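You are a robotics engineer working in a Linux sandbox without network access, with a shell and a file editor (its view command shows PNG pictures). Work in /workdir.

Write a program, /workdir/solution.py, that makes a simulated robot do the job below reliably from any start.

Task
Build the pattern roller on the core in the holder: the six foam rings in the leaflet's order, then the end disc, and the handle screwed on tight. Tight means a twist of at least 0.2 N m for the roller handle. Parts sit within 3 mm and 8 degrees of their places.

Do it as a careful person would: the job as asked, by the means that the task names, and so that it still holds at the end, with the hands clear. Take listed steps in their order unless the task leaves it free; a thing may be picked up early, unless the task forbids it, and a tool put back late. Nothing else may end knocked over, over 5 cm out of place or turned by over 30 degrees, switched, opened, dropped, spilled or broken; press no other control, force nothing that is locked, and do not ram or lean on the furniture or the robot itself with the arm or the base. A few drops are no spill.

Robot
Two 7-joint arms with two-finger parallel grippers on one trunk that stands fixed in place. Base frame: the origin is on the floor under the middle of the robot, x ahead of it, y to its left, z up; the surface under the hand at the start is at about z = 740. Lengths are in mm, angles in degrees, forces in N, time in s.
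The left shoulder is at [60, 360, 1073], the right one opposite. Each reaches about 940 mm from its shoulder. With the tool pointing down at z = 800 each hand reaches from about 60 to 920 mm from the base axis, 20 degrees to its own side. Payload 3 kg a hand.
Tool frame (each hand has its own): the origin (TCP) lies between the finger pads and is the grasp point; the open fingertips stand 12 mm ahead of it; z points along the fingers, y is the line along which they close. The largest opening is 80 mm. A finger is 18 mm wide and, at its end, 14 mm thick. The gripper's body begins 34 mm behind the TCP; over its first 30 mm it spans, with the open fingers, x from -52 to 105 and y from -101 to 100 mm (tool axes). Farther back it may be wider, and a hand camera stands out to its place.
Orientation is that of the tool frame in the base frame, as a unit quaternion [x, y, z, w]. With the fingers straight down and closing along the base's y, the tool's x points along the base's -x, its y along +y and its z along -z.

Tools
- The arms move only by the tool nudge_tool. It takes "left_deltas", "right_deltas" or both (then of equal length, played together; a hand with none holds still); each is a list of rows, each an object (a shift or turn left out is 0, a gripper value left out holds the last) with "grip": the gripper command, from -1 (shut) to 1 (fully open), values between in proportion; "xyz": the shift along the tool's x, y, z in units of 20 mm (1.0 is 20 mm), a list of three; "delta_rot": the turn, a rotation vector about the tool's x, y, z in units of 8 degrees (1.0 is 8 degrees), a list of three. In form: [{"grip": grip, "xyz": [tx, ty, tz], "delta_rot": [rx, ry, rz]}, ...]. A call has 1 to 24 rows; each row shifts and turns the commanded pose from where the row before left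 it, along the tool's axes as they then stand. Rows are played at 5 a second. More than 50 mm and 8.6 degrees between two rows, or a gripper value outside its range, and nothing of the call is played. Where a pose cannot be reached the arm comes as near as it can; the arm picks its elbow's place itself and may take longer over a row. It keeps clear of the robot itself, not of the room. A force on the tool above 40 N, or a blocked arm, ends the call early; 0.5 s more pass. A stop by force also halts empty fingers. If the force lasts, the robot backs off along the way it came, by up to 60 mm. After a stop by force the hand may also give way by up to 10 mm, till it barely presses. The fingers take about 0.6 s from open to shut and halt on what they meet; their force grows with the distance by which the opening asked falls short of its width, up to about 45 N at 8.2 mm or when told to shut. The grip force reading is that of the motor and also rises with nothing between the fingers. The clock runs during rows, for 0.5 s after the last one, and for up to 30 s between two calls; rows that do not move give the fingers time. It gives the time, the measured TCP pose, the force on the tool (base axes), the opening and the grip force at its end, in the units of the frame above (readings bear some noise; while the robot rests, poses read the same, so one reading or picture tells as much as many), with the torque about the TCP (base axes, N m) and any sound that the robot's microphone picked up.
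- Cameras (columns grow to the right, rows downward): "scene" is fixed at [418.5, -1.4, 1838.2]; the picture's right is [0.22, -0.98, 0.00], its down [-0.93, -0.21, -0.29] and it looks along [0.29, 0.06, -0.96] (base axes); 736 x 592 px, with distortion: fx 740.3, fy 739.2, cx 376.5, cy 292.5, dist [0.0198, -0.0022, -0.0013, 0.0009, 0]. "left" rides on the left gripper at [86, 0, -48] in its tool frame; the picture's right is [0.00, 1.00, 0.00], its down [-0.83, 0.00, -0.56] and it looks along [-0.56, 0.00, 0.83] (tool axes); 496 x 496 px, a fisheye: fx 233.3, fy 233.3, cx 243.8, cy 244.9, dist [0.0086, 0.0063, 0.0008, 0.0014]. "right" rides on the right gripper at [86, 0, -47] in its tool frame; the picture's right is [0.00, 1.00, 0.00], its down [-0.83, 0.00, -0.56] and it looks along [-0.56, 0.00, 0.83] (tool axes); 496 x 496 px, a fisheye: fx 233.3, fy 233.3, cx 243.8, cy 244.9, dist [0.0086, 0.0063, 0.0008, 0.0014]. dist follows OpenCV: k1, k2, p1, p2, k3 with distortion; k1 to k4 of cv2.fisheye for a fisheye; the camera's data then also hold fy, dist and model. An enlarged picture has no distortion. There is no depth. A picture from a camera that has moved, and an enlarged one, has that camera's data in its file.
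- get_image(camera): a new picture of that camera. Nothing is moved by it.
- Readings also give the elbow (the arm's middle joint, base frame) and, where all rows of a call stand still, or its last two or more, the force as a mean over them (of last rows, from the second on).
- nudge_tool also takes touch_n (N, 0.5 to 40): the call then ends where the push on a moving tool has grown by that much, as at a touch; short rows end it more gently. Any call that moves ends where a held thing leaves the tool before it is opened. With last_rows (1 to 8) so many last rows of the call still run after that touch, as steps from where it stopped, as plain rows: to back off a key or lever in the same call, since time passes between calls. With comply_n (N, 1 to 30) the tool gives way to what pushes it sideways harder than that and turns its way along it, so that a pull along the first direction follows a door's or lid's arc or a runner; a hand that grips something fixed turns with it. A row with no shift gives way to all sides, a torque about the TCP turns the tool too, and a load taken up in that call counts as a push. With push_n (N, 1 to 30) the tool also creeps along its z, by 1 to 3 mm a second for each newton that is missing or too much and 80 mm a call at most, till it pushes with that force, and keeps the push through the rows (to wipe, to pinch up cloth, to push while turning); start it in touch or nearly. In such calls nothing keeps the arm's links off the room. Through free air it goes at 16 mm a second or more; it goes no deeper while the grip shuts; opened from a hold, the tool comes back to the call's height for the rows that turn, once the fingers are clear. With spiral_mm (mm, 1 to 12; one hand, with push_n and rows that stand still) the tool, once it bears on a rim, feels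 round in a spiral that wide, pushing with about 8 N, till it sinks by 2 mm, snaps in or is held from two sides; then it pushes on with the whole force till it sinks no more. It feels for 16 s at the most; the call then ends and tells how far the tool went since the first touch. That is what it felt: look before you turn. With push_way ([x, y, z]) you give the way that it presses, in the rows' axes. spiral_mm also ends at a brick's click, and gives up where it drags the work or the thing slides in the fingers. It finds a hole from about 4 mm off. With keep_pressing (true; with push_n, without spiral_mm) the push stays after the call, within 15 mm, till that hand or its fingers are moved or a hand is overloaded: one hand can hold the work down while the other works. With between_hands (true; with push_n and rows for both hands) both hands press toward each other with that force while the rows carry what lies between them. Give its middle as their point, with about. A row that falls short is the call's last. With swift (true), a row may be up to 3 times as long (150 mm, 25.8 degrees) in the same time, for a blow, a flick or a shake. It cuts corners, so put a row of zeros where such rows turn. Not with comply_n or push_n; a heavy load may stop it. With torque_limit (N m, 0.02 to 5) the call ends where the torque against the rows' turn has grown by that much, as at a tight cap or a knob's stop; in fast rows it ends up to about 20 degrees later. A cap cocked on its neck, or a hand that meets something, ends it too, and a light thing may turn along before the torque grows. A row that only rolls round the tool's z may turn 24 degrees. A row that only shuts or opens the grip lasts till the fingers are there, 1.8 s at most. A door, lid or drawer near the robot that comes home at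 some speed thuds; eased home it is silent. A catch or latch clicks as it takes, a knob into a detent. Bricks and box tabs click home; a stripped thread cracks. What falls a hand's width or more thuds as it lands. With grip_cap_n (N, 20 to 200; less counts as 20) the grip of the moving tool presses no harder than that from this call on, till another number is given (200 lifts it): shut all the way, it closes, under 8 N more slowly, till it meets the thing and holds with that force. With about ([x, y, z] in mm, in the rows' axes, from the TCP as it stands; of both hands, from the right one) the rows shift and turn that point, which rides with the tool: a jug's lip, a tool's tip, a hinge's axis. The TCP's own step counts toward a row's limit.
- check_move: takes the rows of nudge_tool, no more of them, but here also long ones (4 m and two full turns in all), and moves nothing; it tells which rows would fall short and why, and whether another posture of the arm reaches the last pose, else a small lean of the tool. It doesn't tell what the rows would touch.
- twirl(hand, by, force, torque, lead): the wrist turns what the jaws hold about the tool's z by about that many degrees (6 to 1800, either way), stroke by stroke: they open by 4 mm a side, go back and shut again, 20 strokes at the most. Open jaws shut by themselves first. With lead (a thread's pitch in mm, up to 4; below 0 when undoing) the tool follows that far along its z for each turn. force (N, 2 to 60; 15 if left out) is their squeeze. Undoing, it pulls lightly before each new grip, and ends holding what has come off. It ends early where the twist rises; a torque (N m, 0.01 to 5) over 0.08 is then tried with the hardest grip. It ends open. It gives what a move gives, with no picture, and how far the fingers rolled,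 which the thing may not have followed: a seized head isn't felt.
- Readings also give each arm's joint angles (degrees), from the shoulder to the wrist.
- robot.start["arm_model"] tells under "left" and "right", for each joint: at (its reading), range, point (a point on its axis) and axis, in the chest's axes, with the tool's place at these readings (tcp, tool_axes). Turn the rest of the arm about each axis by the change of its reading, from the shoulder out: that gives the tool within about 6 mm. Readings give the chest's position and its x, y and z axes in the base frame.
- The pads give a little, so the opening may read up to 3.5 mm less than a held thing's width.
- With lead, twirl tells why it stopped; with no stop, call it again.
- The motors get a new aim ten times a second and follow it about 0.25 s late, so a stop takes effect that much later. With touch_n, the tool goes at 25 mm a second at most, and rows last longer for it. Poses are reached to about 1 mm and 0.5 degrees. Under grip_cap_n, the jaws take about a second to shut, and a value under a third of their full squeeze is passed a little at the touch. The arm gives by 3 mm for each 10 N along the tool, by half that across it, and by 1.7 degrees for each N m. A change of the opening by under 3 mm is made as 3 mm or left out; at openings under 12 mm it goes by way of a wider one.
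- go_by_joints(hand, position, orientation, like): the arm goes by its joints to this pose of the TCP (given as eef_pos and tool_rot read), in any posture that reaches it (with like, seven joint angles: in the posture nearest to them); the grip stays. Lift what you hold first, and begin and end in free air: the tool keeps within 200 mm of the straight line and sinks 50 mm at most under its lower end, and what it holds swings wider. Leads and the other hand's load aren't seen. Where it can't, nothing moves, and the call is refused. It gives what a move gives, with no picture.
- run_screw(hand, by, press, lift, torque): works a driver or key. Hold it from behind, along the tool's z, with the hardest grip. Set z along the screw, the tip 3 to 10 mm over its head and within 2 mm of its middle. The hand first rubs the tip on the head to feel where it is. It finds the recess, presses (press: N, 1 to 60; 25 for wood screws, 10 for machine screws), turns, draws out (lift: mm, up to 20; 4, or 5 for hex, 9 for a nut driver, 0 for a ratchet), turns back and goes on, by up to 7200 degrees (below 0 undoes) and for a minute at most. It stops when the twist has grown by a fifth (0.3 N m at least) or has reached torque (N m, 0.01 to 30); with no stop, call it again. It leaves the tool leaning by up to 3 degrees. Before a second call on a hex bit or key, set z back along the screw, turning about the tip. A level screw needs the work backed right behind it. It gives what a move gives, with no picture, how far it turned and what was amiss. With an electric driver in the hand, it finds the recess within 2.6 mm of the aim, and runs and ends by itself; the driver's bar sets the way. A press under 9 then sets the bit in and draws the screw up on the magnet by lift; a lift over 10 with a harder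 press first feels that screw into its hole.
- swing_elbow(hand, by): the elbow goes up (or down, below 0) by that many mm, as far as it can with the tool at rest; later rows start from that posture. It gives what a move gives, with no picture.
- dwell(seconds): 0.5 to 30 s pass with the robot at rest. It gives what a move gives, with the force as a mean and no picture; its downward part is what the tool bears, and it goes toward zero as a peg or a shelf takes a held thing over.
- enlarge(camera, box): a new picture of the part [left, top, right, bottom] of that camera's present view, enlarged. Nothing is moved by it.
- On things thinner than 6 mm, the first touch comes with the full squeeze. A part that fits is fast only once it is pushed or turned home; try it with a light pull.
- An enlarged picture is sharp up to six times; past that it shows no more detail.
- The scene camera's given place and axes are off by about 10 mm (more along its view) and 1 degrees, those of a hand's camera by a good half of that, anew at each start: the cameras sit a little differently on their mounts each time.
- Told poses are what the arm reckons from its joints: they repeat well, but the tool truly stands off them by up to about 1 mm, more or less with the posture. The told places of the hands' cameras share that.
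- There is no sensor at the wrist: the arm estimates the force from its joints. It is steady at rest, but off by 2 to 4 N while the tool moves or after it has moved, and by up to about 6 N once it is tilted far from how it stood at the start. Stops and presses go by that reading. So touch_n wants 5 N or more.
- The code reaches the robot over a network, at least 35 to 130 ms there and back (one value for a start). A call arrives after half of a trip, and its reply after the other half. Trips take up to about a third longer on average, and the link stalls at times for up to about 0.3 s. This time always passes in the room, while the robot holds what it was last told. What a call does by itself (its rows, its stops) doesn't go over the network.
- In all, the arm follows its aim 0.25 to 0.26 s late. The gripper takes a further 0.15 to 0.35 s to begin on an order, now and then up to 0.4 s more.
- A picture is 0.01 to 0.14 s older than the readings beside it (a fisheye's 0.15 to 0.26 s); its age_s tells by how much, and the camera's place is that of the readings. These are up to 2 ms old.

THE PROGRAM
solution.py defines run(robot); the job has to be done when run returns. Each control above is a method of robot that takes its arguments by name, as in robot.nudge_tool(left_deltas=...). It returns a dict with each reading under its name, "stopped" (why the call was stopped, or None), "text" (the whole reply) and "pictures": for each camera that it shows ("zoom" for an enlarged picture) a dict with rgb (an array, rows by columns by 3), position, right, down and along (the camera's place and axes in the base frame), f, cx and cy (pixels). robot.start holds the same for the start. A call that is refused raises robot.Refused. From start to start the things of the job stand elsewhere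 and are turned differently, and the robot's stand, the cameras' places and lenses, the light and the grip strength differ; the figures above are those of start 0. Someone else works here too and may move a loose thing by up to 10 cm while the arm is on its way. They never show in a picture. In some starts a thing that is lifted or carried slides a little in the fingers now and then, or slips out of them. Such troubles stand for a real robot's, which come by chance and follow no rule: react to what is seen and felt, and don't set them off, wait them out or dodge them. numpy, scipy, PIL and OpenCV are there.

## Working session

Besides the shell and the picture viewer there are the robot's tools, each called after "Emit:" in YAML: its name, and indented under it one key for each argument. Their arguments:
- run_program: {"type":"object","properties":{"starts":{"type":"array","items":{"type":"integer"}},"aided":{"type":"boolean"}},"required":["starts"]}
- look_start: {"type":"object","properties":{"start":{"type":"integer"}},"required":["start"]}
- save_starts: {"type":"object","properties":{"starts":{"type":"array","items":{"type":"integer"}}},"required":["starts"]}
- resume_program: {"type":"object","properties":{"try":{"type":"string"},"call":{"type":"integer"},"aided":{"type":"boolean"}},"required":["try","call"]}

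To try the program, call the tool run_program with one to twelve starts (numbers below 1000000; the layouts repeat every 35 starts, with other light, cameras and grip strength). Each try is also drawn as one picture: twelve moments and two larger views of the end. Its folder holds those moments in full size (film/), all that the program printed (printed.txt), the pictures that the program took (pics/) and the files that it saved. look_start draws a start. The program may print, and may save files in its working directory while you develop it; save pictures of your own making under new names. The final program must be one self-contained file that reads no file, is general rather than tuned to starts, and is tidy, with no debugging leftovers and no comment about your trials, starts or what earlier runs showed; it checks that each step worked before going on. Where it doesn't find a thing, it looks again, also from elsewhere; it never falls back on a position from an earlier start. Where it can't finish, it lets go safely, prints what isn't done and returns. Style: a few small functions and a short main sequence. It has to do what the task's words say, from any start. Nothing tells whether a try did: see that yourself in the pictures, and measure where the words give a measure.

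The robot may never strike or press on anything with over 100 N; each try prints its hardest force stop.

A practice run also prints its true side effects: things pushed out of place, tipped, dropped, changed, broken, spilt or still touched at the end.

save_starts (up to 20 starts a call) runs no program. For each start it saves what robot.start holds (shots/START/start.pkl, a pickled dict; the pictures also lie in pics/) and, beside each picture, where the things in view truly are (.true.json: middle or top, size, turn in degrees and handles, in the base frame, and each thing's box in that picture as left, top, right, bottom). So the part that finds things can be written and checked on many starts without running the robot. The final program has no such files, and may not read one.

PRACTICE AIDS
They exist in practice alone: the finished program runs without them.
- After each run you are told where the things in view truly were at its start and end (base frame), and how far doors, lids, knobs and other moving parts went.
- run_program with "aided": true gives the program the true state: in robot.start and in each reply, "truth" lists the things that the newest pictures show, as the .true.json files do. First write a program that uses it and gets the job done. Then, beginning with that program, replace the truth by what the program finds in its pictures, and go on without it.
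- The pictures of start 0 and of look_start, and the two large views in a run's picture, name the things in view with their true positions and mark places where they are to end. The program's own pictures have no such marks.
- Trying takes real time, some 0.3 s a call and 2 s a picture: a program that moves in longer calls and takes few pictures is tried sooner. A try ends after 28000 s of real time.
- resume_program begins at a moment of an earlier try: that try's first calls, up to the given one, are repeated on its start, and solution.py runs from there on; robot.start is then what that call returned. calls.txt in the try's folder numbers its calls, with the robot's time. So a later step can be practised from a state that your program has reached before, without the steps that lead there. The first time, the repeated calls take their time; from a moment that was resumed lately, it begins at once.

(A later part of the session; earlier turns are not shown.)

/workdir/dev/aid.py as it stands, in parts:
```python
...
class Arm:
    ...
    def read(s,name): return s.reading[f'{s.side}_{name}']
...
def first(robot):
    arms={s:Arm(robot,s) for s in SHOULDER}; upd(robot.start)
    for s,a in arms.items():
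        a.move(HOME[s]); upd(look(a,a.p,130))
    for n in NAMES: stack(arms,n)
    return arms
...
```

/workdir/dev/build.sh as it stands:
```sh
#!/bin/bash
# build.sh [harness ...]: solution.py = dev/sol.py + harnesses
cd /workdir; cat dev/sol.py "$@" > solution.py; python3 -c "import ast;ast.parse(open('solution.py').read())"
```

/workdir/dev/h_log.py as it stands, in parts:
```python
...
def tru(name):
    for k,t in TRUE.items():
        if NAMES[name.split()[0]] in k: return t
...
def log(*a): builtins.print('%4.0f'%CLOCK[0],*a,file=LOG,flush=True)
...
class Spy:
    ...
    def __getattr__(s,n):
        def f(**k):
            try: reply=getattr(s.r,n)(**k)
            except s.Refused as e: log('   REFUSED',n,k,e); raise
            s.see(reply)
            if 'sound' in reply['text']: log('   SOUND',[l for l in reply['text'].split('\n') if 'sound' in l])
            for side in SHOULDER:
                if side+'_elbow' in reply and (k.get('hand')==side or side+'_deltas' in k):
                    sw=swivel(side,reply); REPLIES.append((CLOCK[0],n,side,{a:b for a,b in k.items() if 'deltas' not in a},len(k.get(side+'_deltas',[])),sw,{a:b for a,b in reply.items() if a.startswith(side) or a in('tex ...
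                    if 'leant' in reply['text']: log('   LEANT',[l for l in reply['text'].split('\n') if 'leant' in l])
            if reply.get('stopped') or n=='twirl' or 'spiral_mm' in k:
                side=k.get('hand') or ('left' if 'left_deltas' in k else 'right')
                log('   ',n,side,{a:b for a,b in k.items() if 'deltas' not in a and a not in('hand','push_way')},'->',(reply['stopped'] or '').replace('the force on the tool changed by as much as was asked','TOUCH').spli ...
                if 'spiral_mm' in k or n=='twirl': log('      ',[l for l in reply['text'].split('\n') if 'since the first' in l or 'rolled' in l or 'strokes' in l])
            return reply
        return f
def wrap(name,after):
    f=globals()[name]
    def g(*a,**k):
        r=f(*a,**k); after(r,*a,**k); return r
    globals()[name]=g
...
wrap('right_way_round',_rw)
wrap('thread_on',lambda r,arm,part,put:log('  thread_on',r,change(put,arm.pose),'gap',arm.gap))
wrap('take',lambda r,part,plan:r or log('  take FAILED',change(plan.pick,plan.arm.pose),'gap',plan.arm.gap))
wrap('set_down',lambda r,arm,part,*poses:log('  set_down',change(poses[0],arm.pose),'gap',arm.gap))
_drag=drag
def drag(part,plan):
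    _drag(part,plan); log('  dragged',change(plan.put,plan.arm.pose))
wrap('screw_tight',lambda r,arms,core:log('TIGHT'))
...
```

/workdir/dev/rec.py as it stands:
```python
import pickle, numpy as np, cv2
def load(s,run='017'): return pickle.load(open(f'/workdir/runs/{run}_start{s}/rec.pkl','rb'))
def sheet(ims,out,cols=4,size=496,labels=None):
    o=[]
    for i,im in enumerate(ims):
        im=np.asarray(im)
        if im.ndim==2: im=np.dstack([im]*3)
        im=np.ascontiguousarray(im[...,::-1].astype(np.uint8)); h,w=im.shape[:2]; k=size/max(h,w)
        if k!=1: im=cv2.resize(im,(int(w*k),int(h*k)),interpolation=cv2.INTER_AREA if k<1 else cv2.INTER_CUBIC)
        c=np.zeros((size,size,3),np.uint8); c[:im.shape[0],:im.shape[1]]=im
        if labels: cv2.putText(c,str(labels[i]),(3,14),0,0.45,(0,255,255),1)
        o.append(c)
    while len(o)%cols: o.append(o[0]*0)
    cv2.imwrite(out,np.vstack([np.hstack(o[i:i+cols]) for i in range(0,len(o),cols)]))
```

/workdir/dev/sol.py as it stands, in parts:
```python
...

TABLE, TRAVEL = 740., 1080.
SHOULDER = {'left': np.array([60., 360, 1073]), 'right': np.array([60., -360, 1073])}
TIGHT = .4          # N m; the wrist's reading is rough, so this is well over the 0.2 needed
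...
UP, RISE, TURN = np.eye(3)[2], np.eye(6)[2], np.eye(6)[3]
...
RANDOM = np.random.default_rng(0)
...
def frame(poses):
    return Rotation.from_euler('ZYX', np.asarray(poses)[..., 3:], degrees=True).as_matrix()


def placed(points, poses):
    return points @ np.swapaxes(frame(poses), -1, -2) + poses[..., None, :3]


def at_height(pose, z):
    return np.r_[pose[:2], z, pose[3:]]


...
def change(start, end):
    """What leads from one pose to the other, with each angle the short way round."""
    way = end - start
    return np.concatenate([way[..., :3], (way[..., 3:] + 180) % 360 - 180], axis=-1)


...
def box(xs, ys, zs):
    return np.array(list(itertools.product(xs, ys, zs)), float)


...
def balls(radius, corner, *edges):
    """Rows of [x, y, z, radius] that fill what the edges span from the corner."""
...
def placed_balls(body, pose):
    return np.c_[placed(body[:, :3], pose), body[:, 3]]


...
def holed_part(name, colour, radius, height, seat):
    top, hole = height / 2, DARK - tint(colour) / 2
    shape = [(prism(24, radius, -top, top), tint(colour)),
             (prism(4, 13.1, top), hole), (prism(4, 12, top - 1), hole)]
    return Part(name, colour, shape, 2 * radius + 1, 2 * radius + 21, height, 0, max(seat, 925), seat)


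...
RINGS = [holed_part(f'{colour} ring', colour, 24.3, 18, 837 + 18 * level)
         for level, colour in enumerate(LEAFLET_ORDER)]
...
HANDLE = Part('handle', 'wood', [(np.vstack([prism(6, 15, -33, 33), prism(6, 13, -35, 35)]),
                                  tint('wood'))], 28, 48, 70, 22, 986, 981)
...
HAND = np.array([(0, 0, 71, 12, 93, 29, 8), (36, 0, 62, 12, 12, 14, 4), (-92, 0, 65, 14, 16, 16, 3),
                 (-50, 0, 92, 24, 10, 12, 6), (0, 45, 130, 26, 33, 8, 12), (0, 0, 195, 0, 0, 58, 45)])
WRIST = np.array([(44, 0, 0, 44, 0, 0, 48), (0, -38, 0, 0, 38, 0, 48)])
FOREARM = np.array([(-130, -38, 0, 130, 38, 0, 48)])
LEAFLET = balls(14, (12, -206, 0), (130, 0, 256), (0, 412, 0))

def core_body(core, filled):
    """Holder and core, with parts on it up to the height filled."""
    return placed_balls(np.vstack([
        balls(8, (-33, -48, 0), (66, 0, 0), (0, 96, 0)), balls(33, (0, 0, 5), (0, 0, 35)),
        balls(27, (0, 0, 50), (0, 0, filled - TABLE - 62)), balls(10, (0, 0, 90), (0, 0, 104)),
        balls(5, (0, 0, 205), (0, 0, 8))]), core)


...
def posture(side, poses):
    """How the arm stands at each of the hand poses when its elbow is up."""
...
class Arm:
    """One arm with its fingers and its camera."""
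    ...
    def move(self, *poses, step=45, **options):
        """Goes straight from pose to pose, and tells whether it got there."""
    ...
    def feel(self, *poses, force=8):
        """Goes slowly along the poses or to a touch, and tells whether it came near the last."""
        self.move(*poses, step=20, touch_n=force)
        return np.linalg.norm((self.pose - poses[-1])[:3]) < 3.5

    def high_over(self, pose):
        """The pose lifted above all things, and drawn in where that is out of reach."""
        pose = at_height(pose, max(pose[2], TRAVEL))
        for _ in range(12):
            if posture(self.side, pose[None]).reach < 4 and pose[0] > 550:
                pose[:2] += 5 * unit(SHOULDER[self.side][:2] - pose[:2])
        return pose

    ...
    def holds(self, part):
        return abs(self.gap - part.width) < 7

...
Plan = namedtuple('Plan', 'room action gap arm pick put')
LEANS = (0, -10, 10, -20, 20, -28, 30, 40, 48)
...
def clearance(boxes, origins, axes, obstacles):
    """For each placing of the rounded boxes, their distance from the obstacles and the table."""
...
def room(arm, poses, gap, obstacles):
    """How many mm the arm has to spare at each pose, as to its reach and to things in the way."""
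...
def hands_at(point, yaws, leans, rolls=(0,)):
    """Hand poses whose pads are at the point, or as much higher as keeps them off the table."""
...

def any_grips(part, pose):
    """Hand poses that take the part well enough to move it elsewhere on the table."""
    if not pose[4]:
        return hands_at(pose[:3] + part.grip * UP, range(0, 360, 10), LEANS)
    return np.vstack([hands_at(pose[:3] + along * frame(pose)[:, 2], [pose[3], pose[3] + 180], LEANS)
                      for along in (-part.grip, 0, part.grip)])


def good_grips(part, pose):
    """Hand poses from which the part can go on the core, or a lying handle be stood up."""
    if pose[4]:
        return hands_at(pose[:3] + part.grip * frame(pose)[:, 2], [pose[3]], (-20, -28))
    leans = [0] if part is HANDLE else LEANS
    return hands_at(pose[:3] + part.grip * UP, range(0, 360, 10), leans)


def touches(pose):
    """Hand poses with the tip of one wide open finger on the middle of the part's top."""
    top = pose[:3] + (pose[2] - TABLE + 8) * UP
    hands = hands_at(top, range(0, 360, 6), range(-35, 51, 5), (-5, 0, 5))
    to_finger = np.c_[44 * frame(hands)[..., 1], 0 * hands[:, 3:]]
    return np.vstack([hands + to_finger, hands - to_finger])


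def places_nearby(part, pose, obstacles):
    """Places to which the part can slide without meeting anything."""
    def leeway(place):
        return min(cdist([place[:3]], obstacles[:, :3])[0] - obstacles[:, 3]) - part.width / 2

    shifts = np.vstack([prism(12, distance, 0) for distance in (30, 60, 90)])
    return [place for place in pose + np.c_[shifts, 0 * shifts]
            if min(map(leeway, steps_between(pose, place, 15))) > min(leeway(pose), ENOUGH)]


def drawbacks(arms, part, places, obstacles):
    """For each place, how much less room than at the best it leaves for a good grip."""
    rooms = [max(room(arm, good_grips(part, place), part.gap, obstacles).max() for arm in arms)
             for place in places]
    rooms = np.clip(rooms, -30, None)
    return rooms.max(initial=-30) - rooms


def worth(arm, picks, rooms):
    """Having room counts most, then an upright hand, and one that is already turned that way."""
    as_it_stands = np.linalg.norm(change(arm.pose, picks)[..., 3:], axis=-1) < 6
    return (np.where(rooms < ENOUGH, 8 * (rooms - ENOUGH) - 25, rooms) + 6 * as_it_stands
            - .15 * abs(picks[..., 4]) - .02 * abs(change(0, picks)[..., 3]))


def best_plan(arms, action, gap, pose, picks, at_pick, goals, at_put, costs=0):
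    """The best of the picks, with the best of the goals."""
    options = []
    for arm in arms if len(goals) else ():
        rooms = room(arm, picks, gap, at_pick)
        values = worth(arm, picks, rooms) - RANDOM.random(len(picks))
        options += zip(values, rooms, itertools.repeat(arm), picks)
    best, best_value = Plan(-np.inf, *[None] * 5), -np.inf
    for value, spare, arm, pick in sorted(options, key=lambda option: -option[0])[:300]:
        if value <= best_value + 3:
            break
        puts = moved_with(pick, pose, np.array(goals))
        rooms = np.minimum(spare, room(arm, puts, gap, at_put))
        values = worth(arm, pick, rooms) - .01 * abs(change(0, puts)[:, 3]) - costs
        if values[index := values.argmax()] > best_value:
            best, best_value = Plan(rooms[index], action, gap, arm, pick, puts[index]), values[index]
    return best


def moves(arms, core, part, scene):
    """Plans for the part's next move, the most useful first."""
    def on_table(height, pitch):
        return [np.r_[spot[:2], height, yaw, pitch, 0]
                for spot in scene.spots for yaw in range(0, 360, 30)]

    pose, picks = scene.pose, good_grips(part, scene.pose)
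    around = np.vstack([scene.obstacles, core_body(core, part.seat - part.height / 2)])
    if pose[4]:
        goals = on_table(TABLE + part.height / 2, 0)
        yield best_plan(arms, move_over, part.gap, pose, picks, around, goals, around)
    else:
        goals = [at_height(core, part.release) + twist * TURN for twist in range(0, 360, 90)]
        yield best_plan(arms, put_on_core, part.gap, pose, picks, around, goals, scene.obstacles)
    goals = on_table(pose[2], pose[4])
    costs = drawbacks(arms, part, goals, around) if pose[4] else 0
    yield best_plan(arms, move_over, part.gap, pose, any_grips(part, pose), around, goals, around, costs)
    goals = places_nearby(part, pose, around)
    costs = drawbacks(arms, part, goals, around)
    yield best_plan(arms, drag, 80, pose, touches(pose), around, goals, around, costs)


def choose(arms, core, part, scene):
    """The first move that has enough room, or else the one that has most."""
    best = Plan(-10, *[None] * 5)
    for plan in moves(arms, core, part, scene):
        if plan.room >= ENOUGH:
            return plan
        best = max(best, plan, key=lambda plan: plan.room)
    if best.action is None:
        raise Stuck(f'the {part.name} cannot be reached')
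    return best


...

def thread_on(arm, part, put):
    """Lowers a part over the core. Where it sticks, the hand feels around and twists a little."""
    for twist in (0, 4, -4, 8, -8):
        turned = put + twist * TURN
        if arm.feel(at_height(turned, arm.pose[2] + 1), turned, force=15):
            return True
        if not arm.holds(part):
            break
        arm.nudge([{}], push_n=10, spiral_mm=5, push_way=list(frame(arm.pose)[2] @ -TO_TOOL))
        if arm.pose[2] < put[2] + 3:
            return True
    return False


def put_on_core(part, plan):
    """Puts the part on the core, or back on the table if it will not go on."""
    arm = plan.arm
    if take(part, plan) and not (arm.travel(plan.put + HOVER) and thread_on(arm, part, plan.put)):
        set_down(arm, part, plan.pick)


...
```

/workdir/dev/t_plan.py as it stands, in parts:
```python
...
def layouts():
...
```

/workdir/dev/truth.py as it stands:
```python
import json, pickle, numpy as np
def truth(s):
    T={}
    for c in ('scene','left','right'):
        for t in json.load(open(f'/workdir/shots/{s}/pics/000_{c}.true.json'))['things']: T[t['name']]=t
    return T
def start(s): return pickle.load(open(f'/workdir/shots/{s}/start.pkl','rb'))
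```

View /workdir/runs/029_start25/film.png

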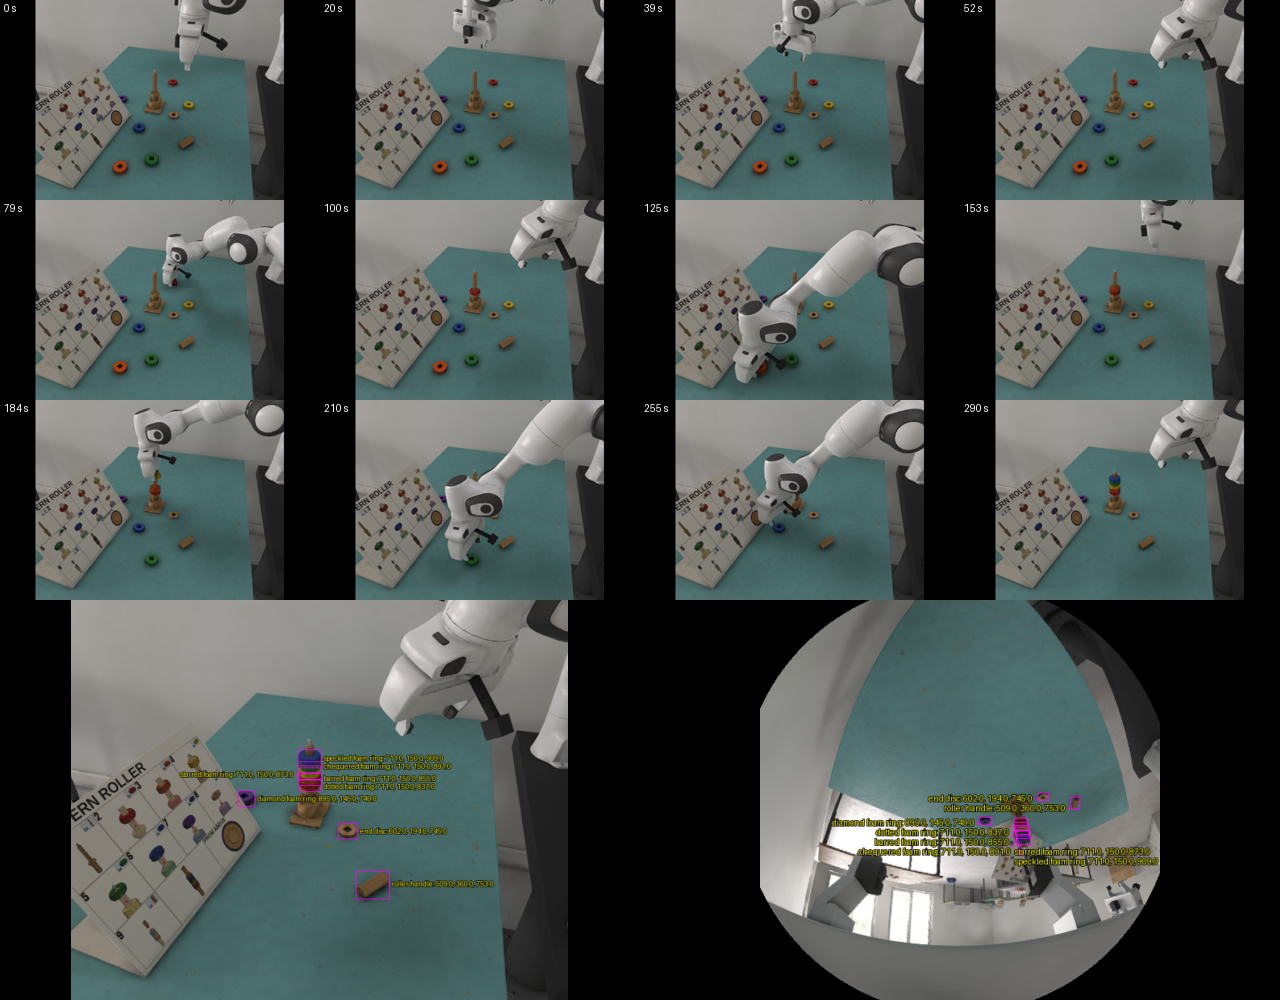

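```bash
cd /workdir
cp dev/sol.py dev/sol_v3.py; cat > tmp/t2.py <<'EOF'
import sys; sys.path.insert(0,'dev')
from t_plan import *
np.set_printoptions(suppress=True,precision=0,linewidth=200)
core,L,bare,P=layouts()[25]; print(core,L,P[5], placed(np.array([[0,-210,0],[0,210,0.]]),L))
arm=arms[0]; rng=np.random.default_rng(0)
def parts(h,gap,ob):
    mirror=np.array([1,1,1]); reach,j,w,wa,fa=posture('left',h[None])
    fingers=np.array([(0,s*(gap/2+7),11,9,7,21,0) for s in(-1,1)])
    return 'reach %.0f'%reach[0],[round(float(clearance(b,o,a,ob)[0])) for b,o,a in [(HAND[i:i+1],h[None,:3],frame(h[None])) for i in range(6)]+[(fingers,h[None,:3],frame(h[None])),(WRIST,w,wa),(FOREARM,w,fa)]]
leaf=placed_balls(LEAFLET,L)
for filled in (918,828):
  cb=core_body(core,filled); ob=np.vstack([leaf,cb])
  for rmax,off in ((5,0),(40,0),(40,15)):
    N=60000; ang=np.c_[rng.uniform(-180,180,N),rng.uniform(-55,55,N),rng.uniform(-rmax,rmax,N)]
    a=rng.uniform(0,7,N); h=np.c_[P[5][:3]+[0,0,17]+off*np.c_[np.cos(a),np.sin(a),0*a],ang]; ax=frame(h); h[:,:3]+=3*ax[...,2]+44*rng.choice([-1,1],N)[:,None]*ax[...,1]
    h=h[posture('left',h).reach>0]
    r=np.concatenate([room(arm,c,80,ob) for c in np.array_split(h,10)])
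    for i in np.argsort(-r)[:2]: print(filled,rmax,off,'room %.0f'%r[i],h[i],'core',*parts(h[i],80,cb),'leaf',parts(h[i],80,leaf)[1])
  h=good_grips(RINGS[5],P[5]); r=room(arm,h,70,ob); print('grip',r.max(),h[r.argmax()])
EOF
python3 tmp/t2.py
```

```text
[710. 150. 740.   0.   0.   0.] [826. 454. 740. 354.   0.   0.] [895. 145. 749. -30.   0.   0.] [[804. 245. 740.]
 [848. 663. 740.]]
918 5 0 room -0 [854. 130. 771. 116.  40.   5.] core reach 11 [2, 71, 112, 91, 15, 60, 54, 2, 0] leaf [4, 15, 92, 48, 35, 1, 68, 29, 103]
918 5 0 room -0 [852. 136. 772. 106.  28.   4.] core reach 1 [11, 86, 118, 101, 26, 72, 52, 7, 2] leaf [18, 11, 111, 58, 30, 0, 71, 13, 91]
918 40 0 room 1 [855. 127. 774. 123.  40.  10.] core reach 11 [4, 71, 120, 95, 15, 61, 59, 4, 2] leaf [3, 19, 89, 46, 37, 1, 68, 28, 103]
918 40 0 room -0 [854. 130. 773. 116.  34.   7.] core reach 11 [6, 77, 122, 98, 19, 65, 57, 3, 0] leaf [9, 16, 100, 52, 36, 1, 69, 22, 99]
918 40 15 room 5 [843. 122. 780. 129.  30.  17.] core reach 1 [8, 62, 132, 99, 10, 61, 57, 6, 5] leaf [7, 33, 101, 58, 50, 10, 67, 22, 103]
918 40 15 room 4 [842. 128. 779. 127.  30.  16.] core reach 3 [6, 64, 129, 98, 14, 63, 55, 10, 9] leaf [4, 28, 97, 54, 46, 6, 64, 21, 101]
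grip -21.83492660522461 [894. 147. 757. 130.  48.   0.]
828 5 0 room 1 [854. 129. 770. 116.  43.   4.] core reach 8 [2, 68, 123, 95, 24, 68, 53, 3, 1] leaf [1, 15, 88, 46, 35, 1, 67, 32, 106]
828 5 0 room 0 [854. 130. 769. 113.  43.   2.] core reach 9 [1, 69, 120, 94, 25, 69, 52, 2, 0] leaf [1, 13, 90, 47, 34, 1, 68, 32, 106]
828 40 0 room 2 [856. 128. 776. 122.  29.  11.] core reach 2 [26, 78, 149, 115, 38, 88, 62, 7, 2] leaf [14, 22, 105, 56, 39, 2, 71, 15, 93]
828 40 0 room 2 [858. 124. 778. 130.  34.  15.] core reach 3 [32, 72, 153, 115, 33, 83, 68, 5, 2] leaf [6, 26, 93, 50, 42, 2, 69, 21, 98]
828 40 15 room 4 [ 850.  173.  783. -159.   46.  -31.] core reach 1 [17, 44, 136, 93, 76, 51, 66, 7, 4] leaf [58, 91, 47, 82, 137, 122, 20, 177, 181]
828 40 15 room 4 [ 849.  173.  781. -160.   52.  -30.] core reach 8 [10, 39, 124, 82, 69, 40, 62, 5, 4] leaf [60, 91, 53, 88, 142, 126, 20, 180, 182]
grip -15.983077948160727 [894. 147. 757. 130.  48.   0.]
```

```bash
cd /workdir; awk '($2>100 && $2<135) || ($2>480 && $2<520)' runs/029_start13/calls.txt | tr '\n' ';'; echo; awk '$1>90 && $1<135 || $1>465 && $1<520' runs/029_start13/log.txt | cut -c1-170
```

```text
68 101.9 s nudge_tool;69 103.8 s nudge_tool;70 106.3 s nudge_tool;71 107.5 s go_by_joints;72 112.1 s nudge_tool;73 115.1 s nudge_tool;74 131.6 s nudge_tool;75 132.8 s nudge_tool;76 134.6 s nudge_tool;283 484.3 s nudge_tool;284 484.4 s get_image;285 484.4 s enlarge;286 485.6 s nudge_tool;287 489.0 s nudge_tool;288 490.7 s nudge_tool;289 493.0 s nudge_tool;290 495.4 s go_by_joints;291 496.7 s nudge_tool;292 500.1 s nudge_tool;293 515.0 s nudge_tool;294 516.1 s nudge_tool;295 517.5 s nudge_tool;
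  97   plan l put_on_core room 22 pick [550, -104, 754, 20, 0, 0] put [659, 48, 930, 42, 0, 0]
  98   approach red ring ok sup 0.89 err [0.4 0.9 0.  0.2]
 115     nudge_tool left {'touch_n': 15} -> TOUCH [660.   48.5 952.8] F [-0.5  0.6  1. ]
 132     nudge_tool left {'push_n': 10, 'spiral_mm': 5} -> it sank and bears again, or is held from two sides [657.7  49.3 922.7] F [-1.   0.7  1.9]
 132        ['the left tool went since the first touch: [-2.2, 1.5, -30.0]']
 132   thread_on True [-1.5  0.9 -7.3 -3.2 -0.2 -0.3] gap 52.2
 469   identify handle l [429.5 -67.5   0.2   0. ] sup 1.00 err [-1.5 -0.5  0.   0.2]
 469   identify handle r [429.4 -66.1  -1.1   0. ] sup 1.00 err [-1.6  0.9  0.  -1.1]
 469   plan l put_on_core room 20 pick [429, -68, 800, -60, 0, 0] put [659, 48, 1011, 30, 0, 0]
 484   plan l put_on_core room 19 pick [431, -68, 800, -60, 0, 0] put [659, 48, 1011, 30, 0, 0]
 486   approach handle ok sup 1.00 err [ 0.4 -0.7  0.  -0.2]
 515     nudge_tool left {'push_n': 10, 'spiral_mm': 5} -> it sank and bears again, or is held from two sides [ 661.8   54.7 1010.6] F [-0.4  0.2  0.8]
 515        ['the left tool went since the first touch: [2.2, 6.5, -5.7]']
 515   thread_on True [ 2.6  6.3 -0.4  0.3  0.5 -0.5] gap 29.2
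```

```bash
cd /workdir; cat > dev/h_probe.py <<'EOF'

np.set_printoptions(suppress=True,precision=1,linewidth=200)
def run(robot):
    arms=[Arm(robot,s) for s in SHOULDER]; arm=arms[0]
    def T():
        r=robot.get_image(camera='right')
        return [(t['name'][:10],t['centre'],t['yaw'],t['tilt']) for t in r['truth'] if t['centre'][2]>840 and ('roller' in t['name'] or t['centre'][2]>945)]
    if arm.gap<35: clear,low=1019,1011.5
    else: clear,low=958,942
    base=at_height(arm.pose,clear); arm.feel(base); print(arm.pose,arm.gap,T())
    for twist in ((0,) if arm.gap<35 else (0,5,-5)):
        print('twist',twist)
        for dy in range(-3,4):
            row=[]
            for dx in range(-3,4):
                if twist and (dx%2==0 or dy%2==0) and (dx or dy): row.append('     '); continue
                p=base+[dx,dy,0,twist,0,0]; arm.move(p); arm.move(p); arm.move(at_height(p,low),step=2,touch_n=10)
                row.append('%4.1f%s'%(arm.pose[2]-low,'*' if arm.stopped else ' ')); arm.move(at_height(arm.pose,clear))
            print(dy,*row,T()[0][1:])
EOF
dev/build.sh dev/h_probe.py
```

```text
(no output)
```

Emit:
resume_program:
  try: "029_start13"
  call: 72
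  aided: true

```text
start 13: the program ran to its end; ended at 517 s after 355 calls; force stops 0; side effects: pr red is still touched; picture: runs/030_start13/film.png
truly, at the start (base frame, mm): dotted foam ring middle [625.0, -82.0, 749.0], turned 157.0 degrees; barred foam ring middle [676.0, 406.0, 749.0], turned -12.0 degrees; starred foam ring middle [786.0, 41.0, 749.0], turned 8.0 degrees; chequered foam ring middle [565.0, 55.0, 749.0], turned -2.0 degrees; speckled foam ring middle [530.0, 248.0, 749.0], turned -91.0 degrees; diamond foam ring middle [497.0, -169.0, 749.0], turned -11.0 degrees; end disc middle [678.0, 190.0, 745.0], turned -48.0 degrees; roller handle middle [693.0, 302.0, 753.0], turned 117.0 degrees; roller core middle [660.0, 50.0, 852.0], turned -90.0 degrees; pattern roller leaflet middle [914.0, 383.0, 873.0], turned -86.0 degrees
truly, at the end (base frame, mm): dotted foam ring middle [661.0, 50.0, 953.0], turned -180.0 degrees; barred foam ring middle [676.0, 406.0, 749.0], turned -12.0 degrees; starred foam ring middle [786.0, 41.0, 749.0], turned 8.0 degrees; chequered foam ring middle [565.0, 55.0, 749.0], turned -2.0 degrees; speckled foam ring middle [530.0, 248.0, 749.0], turned -91.0 degrees; diamond foam ring middle [497.0, -169.0, 749.0], turned -11.0 degrees; end disc middle [678.0, 190.0, 745.0], turned -48.0 degrees; roller handle middle [693.0, 302.0, 753.0], turned 117.0 degrees; roller core middle [660.0, 50.0, 852.0], turned -90.0 degrees; pattern roller leaflet middle [914.0, 383.0, 873.0], turned -86.0 degrees
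[659.   48.2 957.4  42.3   0.3   0.4] 52.2 [('dotted foa', [658.0, 48.0, 952.0], -175.0, 1), ('roller cor', [660.0, 50.0, 852.0], -90.0, 0), ('pattern ro', [914.0, 383.0, 873.0], -86.0, 0)]
twist 0
-3 15.2* 15.4* 15.5* 11.7* 11.5* 15.3* 15.3* ([661.0, 45.0, 952.0], -175.0, 1)
-2 15.7* 14.6* 12.8* 11.4* 11.5* 10.9* 11.4* ([661.0, 46.0, 952.0], -175.0, 1)
-1 15.3* 14.7* 11.1* 11.0* 10.9* 11.1* 11.2* ([661.0, 47.0, 952.0], -175.0, 1)
0 15.3* 11.2* 11.0* 11.1* 11.2* 11.0* 11.3* ([661.0, 48.0, 952.0], -175.0, 1)
1 11.3* 10.9* 10.8* 10.8* 10.6* 11.0* 11.3* ([661.0, 49.0, 952.0], -175.0, 1)
2 10.8* 10.9* 10.9* 10.6* 10.5* 10.5* 10.5* ([661.0, 50.0, 952.0], -175.0, 1)
3 11.6* 10.7* 10.8* 10.9* 10.3* 10.5* 10.8* ([661.0, 51.0, 953.0], -175.0, 1)
twist 5
-3 15.3*       15.1*       15.2*       15.2* ([662.0, 45.0, 952.0], -170.0, 1)
-2                                           ([662.0, 45.0, 952.0], -170.0, 1)
-1 15.4*       12.9*       11.5*       12.1* ([661.0, 47.0, 952.0], -170.0, 1)
0                   12.4*                   ([658.0, 48.0, 952.0], -170.0, 1)
1 14.8*       11.5*       11.5*       11.3* ([661.0, 49.0, 952.0], -170.0, 1)
2                                           ([661.0, 49.0, 952.0], -170.0, 1)
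3 15.1*       11.5*       11.2*       11.5* ([661.0, 50.0, 952.0], -170.0, 0)
twist -5
-3 13.7*       12.6*       11.5*       11.8* ([662.0, 45.0, 952.0], -180.0, 1)
-2                                           ([662.0, 45.0, 952.0], -180.0, 1)
-1 12.2*       12.0*       10.5*       10.8* ([661.0, 46.0, 952.0], -180.0, 1)
0                   10.6*                   ([658.0, 48.0, 953.0], -180.0, 1)
1 10.8*       -0.1         0.3        -0.8  ([662.0, 49.0, 953.0], -180.0, 1)
2                                           ([661.0, 49.0, 953.0], -180.0, 1)
3 11.1*       -0.2         0.1        -0.1  ([661.0, 50.0, 953.0], -180.0, 1)
```

Emit:
resume_program:
  try: "029_start13"
  call: 291
  aided: true

```text
start 13: the program ran to its end; ended at 711 s after 205 calls; force stops 0; side effects: pr handle is still touched; picture: runs/031_start13/film.png
truly, at the start (base frame, mm): dotted foam ring middle [625.0, -82.0, 749.0], turned 157.0 degrees; barred foam ring middle [676.0, 406.0, 749.0], turned -12.0 degrees; starred foam ring middle [786.0, 41.0, 749.0], turned 8.0 degrees; chequered foam ring middle [565.0, 55.0, 749.0], turned -2.0 degrees; speckled foam ring middle [530.0, 248.0, 749.0], turned -91.0 degrees; diamond foam ring middle [497.0, -169.0, 749.0], turned -11.0 degrees; end disc middle [678.0, 190.0, 745.0], turned -48.0 degrees; roller handle middle [693.0, 302.0, 753.0], turned 117.0 degrees; roller core middle [660.0, 50.0, 852.0], turned -90.0 degrees; pattern roller leaflet middle [914.0, 383.0, 873.0], turned -86.0 degrees
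truly, at the end (base frame, mm): dotted foam ring middle [661.0, 50.0, 844.0], turned 180.0 degrees; barred foam ring middle [661.0, 50.0, 862.0], turned 0.0 degrees; starred foam ring middle [661.0, 50.0, 880.0], turned 0.0 degrees; chequered foam ring middle [660.0, 50.0, 898.0], turned 0.0 degrees; speckled foam ring middle [661.0, 51.0, 916.0], turned -90.0 degrees; diamond foam ring middle [661.0, 51.0, 934.0], turned 0.0 degrees; end disc middle [660.0, 51.0, 948.0], turned -90.0 degrees; roller handle middle [661.0, 51.0, 993.0], turned 89.0 degrees; roller core middle [660.0, 50.0, 860.0], turned -90.0 degrees
[ 658.2   47.8 1019.2   29.8    0.1    0.1] 29.2 [('roller han', [657.0, 47.0, 994.0], 89.0, 0), ('roller cor', [660.0, 50.0, 852.0], -90.0, 0)]
twist 0
-3  5.4*  5.5   5.4   5.6   5.6   5.4   5.7  ([661.0, 44.0, 992.0], 89.0, 0)
-2  5.6   5.5   5.4   5.3   5.3   5.5   5.5  ([661.0, 45.0, 992.0], 90.0, 0)
-1  5.4   5.4   5.6   5.5   5.8*  5.5   5.7  ([661.0, 46.0, 992.0], 89.0, 0)
0  5.3   5.2   5.4   5.2   5.4   5.3   5.6  ([661.0, 48.0, 992.0], 89.0, 0)
1  5.6   5.5   5.3   5.4   0.7  -0.4   0.4  ([660.0, 48.0, 949.0], -90.0, 0)
2  0.2   5.2   5.3  -0.3  -0.2  -0.3  -0.3  ([660.0, 50.0, 948.0], -90.0, 0)
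3  1.0   5.4   5.5   5.3  -0.3  -0.2   0.0  ([660.0, 51.0, 948.0], -90.0, 0)
```

```bash
cd /workdir
python3 - <<'EOF'
s=open('dev/sol.py').read()
def rep(a,b):
    global s
    assert s.count(a)==1,(a,s.count(a)); s=s.replace(a,b)
a=s.index("def thread_on("); b=s.index("def put_on_core(")
s=s[:a]+'''def search_pattern(part):
    """Small shifts and twists, the smallest first."""
    steps = box(range(-3, 4), range(-3, 4), [0] if part is HANDLE else range(-2, 3))
    order = np.argsort(np.linalg.norm(steps * [1, 1, .9], axis=1))
    return [np.r_[2.1 * x, 2.1 * y, 0, 5 * twist, 0, 0] for x, y, twist in steps[order[:45]]]


def thread_on(arm, part, put):
    """Touches the part on the stud to learn its height in the fingers, then feels for the way on."""
    drop = STUD_TOP + part.height / 2 - part.release
    beside = put + np.r_[part.width / 3 * frame(put)[:, 1], 0, 0, 0]
    if arm.probe(beside + (drop + 14) * RISE, 30) is None:
        return False
    home = arm.pose[2] - drop
    for offset in search_pattern(part):
        start = at_height(put + offset, arm.pose[2] + 5)
        arm.probe(start, start[2] - home + 6)
        if not arm.holds(part):
            break
        if arm.pose[2] < home + 1.7:
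            return True
    return False


'''+s[b:]
rep('''    def high_over(self''','''    def probe(self, start, depth):
        """Goes to the start and from there gently down. Gives the height of a touch, or None."""
        self.move(at_height(self.pose, start[2]), start)
        self.move(start, start - depth * RISE, step=2, touch_n=10)
        return self.pose[2] if self.stopped else None

    def high_over(self''')
rep("TABLE, TRAVEL = 740., 1080.","TABLE, STUD_TOP, TRAVEL = 740., 957., 1080.")
rep("max(seat, 925)","max(seat, 927)")
rep("LEAFLET = balls(14, (12, -206, 0), (130, 0, 256), (0, 412, 0))","LEAFLET = balls(14, (12, -198, 0), (130, 0, 256), (0, 396, 0))")
a=s.index("def any_grips("); b=s.index("def good_grips(")
s=s[:a]+'''def any_grips(part, pose, askew):
    """Hand poses that take the part well enough to move it elsewhere on the table."""
    if not pose[4]:
        return hands_at(pose[:3] + part.grip * UP, np.arange(0, 360, 10) + askew, LEANS)
    yaws = pose[3] + np.array([askew, -askew, 180 + askew, 180 - askew])
    return np.vstack([hands_at(pose[:3] + along * frame(pose)[:, 2], yaws, LEANS)
                      for along in (-part.grip, 0, part.grip)])


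'''+s[b:]
rep('''    yield best_plan(arms, move_over, part.gap, pose, any_grips(part, pose), around, goals, around, costs)
    goals = places_nearby(part, pose, around)
    costs = drawbacks(arms, part, goals, around)
    yield best_plan(arms, drag, 80, pose, touches(pose), around, goals, around, costs)
''','''    for askew in (0, 25):
        picks = any_grips(part, pose, askew)
        yield best_plan(arms, move_over, part.gap, pose, picks, around, goals, around, costs)
    if part is not HANDLE:
        goals = places_nearby(part, pose, around)
        costs = drawbacks(arms, part, goals, around)
        yield best_plan(arms, drag, 80, pose, touches(pose), around, goals, around, costs)
''')
rep("range(0, 360, 6), range(-35, 51, 5), (-5, 0, 5))","range(0, 360, 4), range(-36, 53, 4), (-10, -5, 0, 5, 10))")
rep("for distance in (30, 60, 90)","for distance in (20, 50, 80)")
rep("        rooms = np.minimum(spare, room(arm, puts, gap, at_put))\n","        way_up = [at_height(pick, height) for height in np.linspace(pick[2], 940, 5)]\n        rooms = np.minimum(room(arm, np.array(way_up), gap, at_pick).min(), room(arm, puts, gap, at_put))\n")
rep("""        rooms = room(arm, picks, gap, at_pick)
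        values = worth(arm, picks, rooms) - RANDOM.random(len(picks))
        options += zip(values, rooms, itertools.repeat(arm), picks)""","""        values = worth(arm, picks, room(arm, picks, gap, at_pick)) - RANDOM.random(len(picks))
        options += zip(values, itertools.repeat(arm), picks)""")
rep("for value, spare, arm, pick in","for value, arm, pick in")
rep("best = Plan(-10, *[None] * 5)","best = Plan(-15, *[None] * 5)")
open('dev/sol.py','w').write(s)
EOF
/usr/bin/time -v python3 dev/t_plan.py 2>&1 | grep -v "handle.*l [12][0-9] .*l [12][0-9] [^|]*put_\|^	[^M]" | cut -c1-330
```

```text
bash: line 183: /usr/bin/time: No such file or directory
```

```bash
cd /workdir; echo "    import resource; print(resource.getrusage(0).ru_maxrss/1e3,'MB')" >> dev/t_plan.py; python3 dev/t_plan.py 2>&1 | grep -v "handle.*| . [12][0-9] [^|]*move | . [12][0-9] [^|]*move | . [12][0-9] [^|]*put_" | cut -c1-330
```

```text
0 | purple ring | core | [710.  50.] | at | [853.  46.  41.] | l 10 68 36 > 68 36 drag [-21.  77.] | l 14 300 -28 > 259 -28 put_ | 2s
0 | handle | core | [710.  50.] | at | [625.  51.  60.] | r 9 60 -20 > 0 70 move | l 22 0 0 > 0 0 put_ | 0s
4 | end disc | core | [660.  50.] | at | [836.  25. 165.] | l 9 100 48 > 25 48 put_ | 0s
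5 | orange ring | core | [660. 100.] | at | [747. 139. 173.] | l 10 55 30 > 2 30 move | l 18 0 0 > -30 0 put_ | 0s
5 | handle | core | [660. 100.] | at | [830. 178. 111.] | l 7 86 10 > 125 10 move | r 22 150 -20 > 0 70 move | l 18 0 0 > 0 0 put_ | 0s
6 | end disc | core | [710. 150.] | at | [818.  90. -98.] | r 13 352 -32 > 352 -32 drag [-21. -77.] | l 22 10 -20 > 378 -20 put_ | 2s
6 | handle | core | [710. 150.] | at | [768. 244. -40.] | l 8 -40 -20 > 0 70 move | l 21 0 0 > 0 0 put_ | 0s
8 | yellow ring | core | [710.  50.] | at | [827.  78. 101.] | l 16 348 -20 > 348 -20 drag [ 5. 19.] | l 20 348 -20 > 348 -20 drag [14. 14.] | l 10 350 -28 > 339 -28 put_ | 6s
11 | orange ring | core | [710. -50.] | at | [814. -17. -63.] | l 21 200 12 > 200 12 drag [-5. 19.] | l 8 350 -20 > 683 -20 put_ | 4s
12 | green ring | core | [710. 100.] | at | [796.  81. -92.] | r 12 352 -8 > 352 -8 drag [-21. -77.] | r 21 80 -10 > 352 -10 put_ | 4s
12 | handle | core | [710. 100.] | at | [ 680.  182. -180.] | r 8 -180 40 > 120 40 move | l 20 120 -20 > 0 70 move | l 18 0 0 > 0 0 put_ | 0s
15 | purple ring | core | [710.  50.] | at | [800.  96.  87.] | l 22 8 8 > 8 8 drag [13. 48.] | l 22 80 20 > 83 20 put_ | 6s
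16 | green ring | core | [ 660. -100.] | at | [727. -51. -92.] | l 22 4 0 > 4 0 drag [35. 35.] | l 22 0 -10 > 362 -10 put_ | 10s
21 | blue ring | core | [660. 150.] | at | [ 739.  131. -117.] | l 9 30 30 > 327 30 put_ | 0s
22 | end disc | core | [660. 200.] | at | [ 893.  142. -107.] | l 9 240 52 > 240 52 drag [-57. -57.] | l 17 30 -20 > 317 -20 put_ | 2s
23 | handle | core | [660. -50.] | at | [ 817.  -69. -142.] | r 8 -117 48 > 145 48 move | l 20 120 -20 > 0 70 move | r 22 0 0 > 0 0 put_ | 0s
25 | purple ring | core | [710. 150.] | at | [895. 145. -30.] | l -1 108 28 > 108 28 drag [-5. 19.] | l -1 108 20 > 108 20 drag [-14.  14.] | l -1 96 12 > 96 12 drag [-77.  21.] | l 12 16 -16 > 16 -16 drag [-57.  57.] | l 14 40 0 > 340 0 put_ | 12s
26 | orange ring | core | [710.  50.] | at | [867. -19. -73.] | r 9 205 40 > 368 40 move | l 18 0 0 > 0 0 put_ | 0s
29 | purple ring | core | [760.  50.] | at | [840.  13.   1.] | r 10 340 -8 > 340 -8 drag [-21. -77.] | r 22 70 -20 > 339 -20 put_ | 2s
32 | purple ring | core | [710. 100.] | at | [ 799.   29. -136.] | r 8 270 48 > 496 48 put_ | 0s
32 | handle | core | [710. 100.] | at | [552. 106. 154.] | r 8 154 -20 > 0 70 move | l 21 0 0 > 0 0 put_ | 0s
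72.90176224708557
757.968 MB
```

```bash
cd /workdir; python3 - <<'EOF'
s=open('dev/sol.py').read()
def rep(a,b):
    global s
    assert s.count(a)==1,(a,s.count(a)); s=s.replace(a,b)
rep('''        values = worth(arm, picks, room(arm, picks, gap, at_pick)) - RANDOM.random(len(picks))
''','''        rooms = np.concatenate([room(arm, picks[first:first + 2000], gap, at_pick)
                                for first in range(0, len(picks), 2000)])
        values = worth(arm, picks, rooms) - RANDOM.random(len(picks))
''')
open('dev/sol.py','w').write(s)
s=open('dev/h_log.py').read()
a=s.index("wrap('thread_on'"); b=s.index("wrap('take'")
s=s[:a]+'''PROBES=[]
_probe=Arm.probe
def probe(self,start,depth):
    r=_probe(self,start,depth); PROBES.append(self.pose[2]); return r
Arm.probe=probe
_thread=thread_on
def thread_on(arm,part,put):
    PROBES.clear(); arm.robot.get_image(camera='left' if arm.side=='right' else 'right'); t,c=tru(part.name),tru('core')
    off=t and c and np.r_[np.array(t['centre'])-change(put,arm.pose)[:3]-[*c['centre'][:2],part.release],(t['yaw']-change(put,arm.pose)[3]-c['yaw']+45)%90-45,t['tilt']]
    r=_thread(arm,part,put); home=PROBES[0]-(STUD_TOP+part.height/2-part.release)
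    log('  thread_on',r,part.name,arm.side[0],'lean %.0f'%put[4],'true off',off,'gauge %.1f'%(home-put[2]),'probes',np.array(PROBES[1:])-home,'gap',arm.gap)
    return r
'''+s[b:]
s=s.replace("if reply.get('stopped') or n=='twirl' or 'spiral_mm' in k:","if reply.get('stopped') and not (k.get('touch_n')==10 and 'as was asked' in reply['stopped']) or n=='twirl':")
s=s.replace("""                if 'spiral_mm' in k or n=='twirl': log('      ',[l for l in reply['text'].split('\\n') if 'since the first' in l or 'rolled' in l or 'strokes' in l])\n""","")
s=s.replace("""'F',np.array(reply[side+'_contact_force']))""","""'F',np.array(reply[side+'_contact_force']),reply.get('fingers rolled',''))""")
s=s.replace("    _drag(part,plan); log('  dragged',change(plan.put,plan.arm.pose))","    t0=tru(part.name); _drag(part,plan); plan.arm.robot.get_image(camera=plan.arm.side); log('  dragged',change(plan.put,plan.arm.pose),'wanted',(plan.put-plan.pick)[:2],'moved',np.subtract(tru(part.name)['centre'],t0['centre']) if t0 else '?')")
open('dev/h_log.py','w').write(s)
EOF
cat > dev/brief.sh <<'EOF'
#!/bin/bash
# brief.sh run...: the unusual lines of a log
for r in "$@"; do echo "== $r"; grep -v "seated .* True\|identify\|approach .* ok\|plan . put_on_core room \(1[0-9]\|2[0-9]\)\|plan . move_over room \(1[0-9]\|2[0-9]\)\|DONE\|real\|swivel\|TIGHT" /workdir/runs/$r/log.txt | sed 's/supports.*//; s/{.by.*1.25} //; s/the twist at the wrist //; s/  */ /g' | cut -c1-200; done
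EOF
dev/build.sh dev/h_log.py
```

```text
(no output)
```

Emit:
run_program:
  starts: [25,12,22,6]
  aided: true

```text
start 25: the program ran to its end; ended at 875 s after 482 calls; force stops 0; side effects: none; picture: runs/032_start25/film.png
truly, at the start (base frame, mm): dotted foam ring middle [673.0, -96.0, 749.0], turned 163.0 degrees; barred foam ring middle [725.0, 548.0, 749.0], turned -26.0 degrees; starred foam ring middle [545.0, 102.0, 749.0], turned 6.0 degrees; chequered foam ring middle [623.0, 482.0, 749.0], turned 108.0 degrees; speckled foam ring middle [732.0, 328.0, 749.0], turned -173.0 degrees; diamond foam ring middle [895.0, 145.0, 749.0], turned -30.0 degrees; end disc middle [602.0, 194.0, 745.0], turned -30.0 degrees; roller handle middle [509.0, 360.0, 753.0], turned 54.0 degrees; roller core middle [710.0, 150.0, 852.0], turned -90.0 degrees
truly, at the end (base frame, mm): dotted foam ring middle [710.0, 150.0, 837.0], turned -178.0 degrees; barred foam ring middle [710.0, 150.0, 855.0], turned 2.0 degrees; starred foam ring middle [710.0, 150.0, 873.0], turned 2.0 degrees; chequered foam ring middle [710.0, 150.0, 891.0], turned 92.0 degrees; speckled foam ring middle [710.0, 150.0, 909.0], turned -178.0 degrees; diamond foam ring middle [813.0, 185.0, 749.0], turned -22.0 degrees; end disc middle [602.0, 194.0, 745.0], turned -30.0 degrees; roller handle middle [509.0, 360.0, 753.0], turned 54.0 degrees; roller core middle [710.0, 150.0, 852.0], turned -90.0 degrees; pattern roller leaflet middle [922.0, 448.0, 873.0], turned -96.0 degrees
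Stopped because the purple ring would not go on. Not done: putting on the purple ring, putting on the end disc, putting on the handle, screwing the handle tight.

start 12: the program ran to its end; ended at 822 s after 393 calls; force stops 0; side effects: none; picture: runs/032_start12/film.png
truly, at the start (base frame, mm): dotted foam ring middle [518.0, -213.0, 749.0], turned -169.0 degrees; barred foam ring middle [667.0, 262.0, 749.0], turned 48.0 degrees; starred foam ring middle [782.0, 248.0, 749.0], turned -65.0 degrees; chequered foam ring middle [796.0, 81.0, 749.0], turned -92.0 degrees; speckled foam ring middle [570.0, 257.0, 749.0], turned -41.0 degrees; diamond foam ring middle [747.0, -186.0, 749.0], turned 101.0 degrees; end disc middle [598.0, 91.0, 745.0], turned 152.0 degrees; roller handle middle [680.0, 182.0, 753.0], turned 0.0 degrees; roller core middle [710.0, 100.0, 852.0], turned -90.0 degrees
truly, at the end (base frame, mm): dotted foam ring middle [710.0, 100.0, 837.0], turned -1.0 degrees; barred foam ring middle [710.0, 100.0, 855.0], turned 89.0 degrees; starred foam ring middle [710.0, 100.0, 873.0], turned -91.0 degrees; chequered foam ring middle [710.0, 100.0, 891.0], turned 178.0 degrees; speckled foam ring middle [710.0, 100.0, 909.0], turned -2.0 degrees; diamond foam ring middle [710.0, 100.0, 927.0], turned -92.0 degrees; end disc middle [710.0, 100.0, 941.0], turned 178.0 degrees; roller handle middle [710.0, 100.0, 981.0], turned -116.0 degrees

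start 22: the program ran to its end; ended at 747 s after 385 calls; force stops 0; side effects: none; picture: runs/032_start22/film.png
truly, at the start (base frame, mm): dotted foam ring middle [511.0, -47.0, 749.0], turned -131.0 degrees; barred foam ring middle [805.0, 210.0, 749.0], turned 137.0 degrees; starred foam ring middle [462.0, 151.0, 749.0], turned 143.0 degrees; chequered foam ring middle [610.0, 476.0, 749.0], turned 93.0 degrees; speckled foam ring middle [555.0, 166.0, 749.0], turned -134.0 degrees; diamond foam ring middle [696.0, 79.0, 749.0], turned 131.0 degrees; end disc middle [893.0, 142.0, 745.0], turned -107.0 degrees; roller handle middle [664.0, 359.0, 753.0], turned 95.0 degrees; roller core middle [660.0, 200.0, 852.0], turned -90.0 degrees
truly, at the end (base frame, mm): dotted foam ring middle [660.0, 200.0, 837.0], turned -93.0 degrees; barred foam ring middle [660.0, 200.0, 855.0], turned 87.0 degrees; starred foam ring middle [660.0, 200.0, 873.0], turned 177.0 degrees; chequered foam ring middle [660.0, 200.0, 891.0], turned 87.0 degrees; speckled foam ring middle [660.0, 200.0, 909.0], turned 176.0 degrees; diamond foam ring middle [660.0, 200.0, 927.0], turned 177.0 degrees; end disc middle [660.0, 200.0, 941.0], turned 177.0 degrees; roller handle middle [660.0, 200.0, 981.0], turned -122.0 degrees; roller core middle [660.0, 200.0, 852.0], turned -93.0 degrees

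start 6: the program ran to its end; ended at 888 s after 441 calls; force stops 0; side effects: none; picture: runs/032_start6/film.png
truly, at the start (base frame, mm): dotted foam ring middle [719.0, 63.0, 749.0], turned 163.0 degrees; barred foam ring middle [721.0, -24.0, 749.0], turned 24.0 degrees; starred foam ring middle [570.0, -101.0, 749.0], turned -79.0 degrees; chequered foam ring middle [593.0, 403.0, 749.0], turned -66.0 degrees; speckled foam ring middle [576.0, 157.0, 749.0], turned 153.0 degrees; diamond foam ring middle [716.0, -123.0, 749.0], turned -6.0 degrees; end disc middle [818.0, 90.0, 745.0], turned -98.0 degrees; roller handle middle [768.0, 244.0, 753.0], turned 140.0 degrees; roller core middle [710.0, 150.0, 852.0], turned -90.0 degrees
truly, at the end (base frame, mm): dotted foam ring middle [710.0, 150.0, 837.0], turned 88.0 degrees; barred foam ring middle [710.0, 150.0, 855.0], turned -2.0 degrees; starred foam ring middle [710.0, 150.0, 873.0], turned -92.0 degrees; chequered foam ring middle [710.0, 150.0, 891.0], turned -92.0 degrees; speckled foam ring middle [710.0, 150.0, 909.0], turned 178.0 degrees; diamond foam ring middle [710.0, 150.0, 927.0], turned 87.0 degrees; end disc middle [710.0, 150.0, 941.0], turned 177.0 degrees; roller handle middle [710.0, 150.0, 981.0], turned 53.0 degrees
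```

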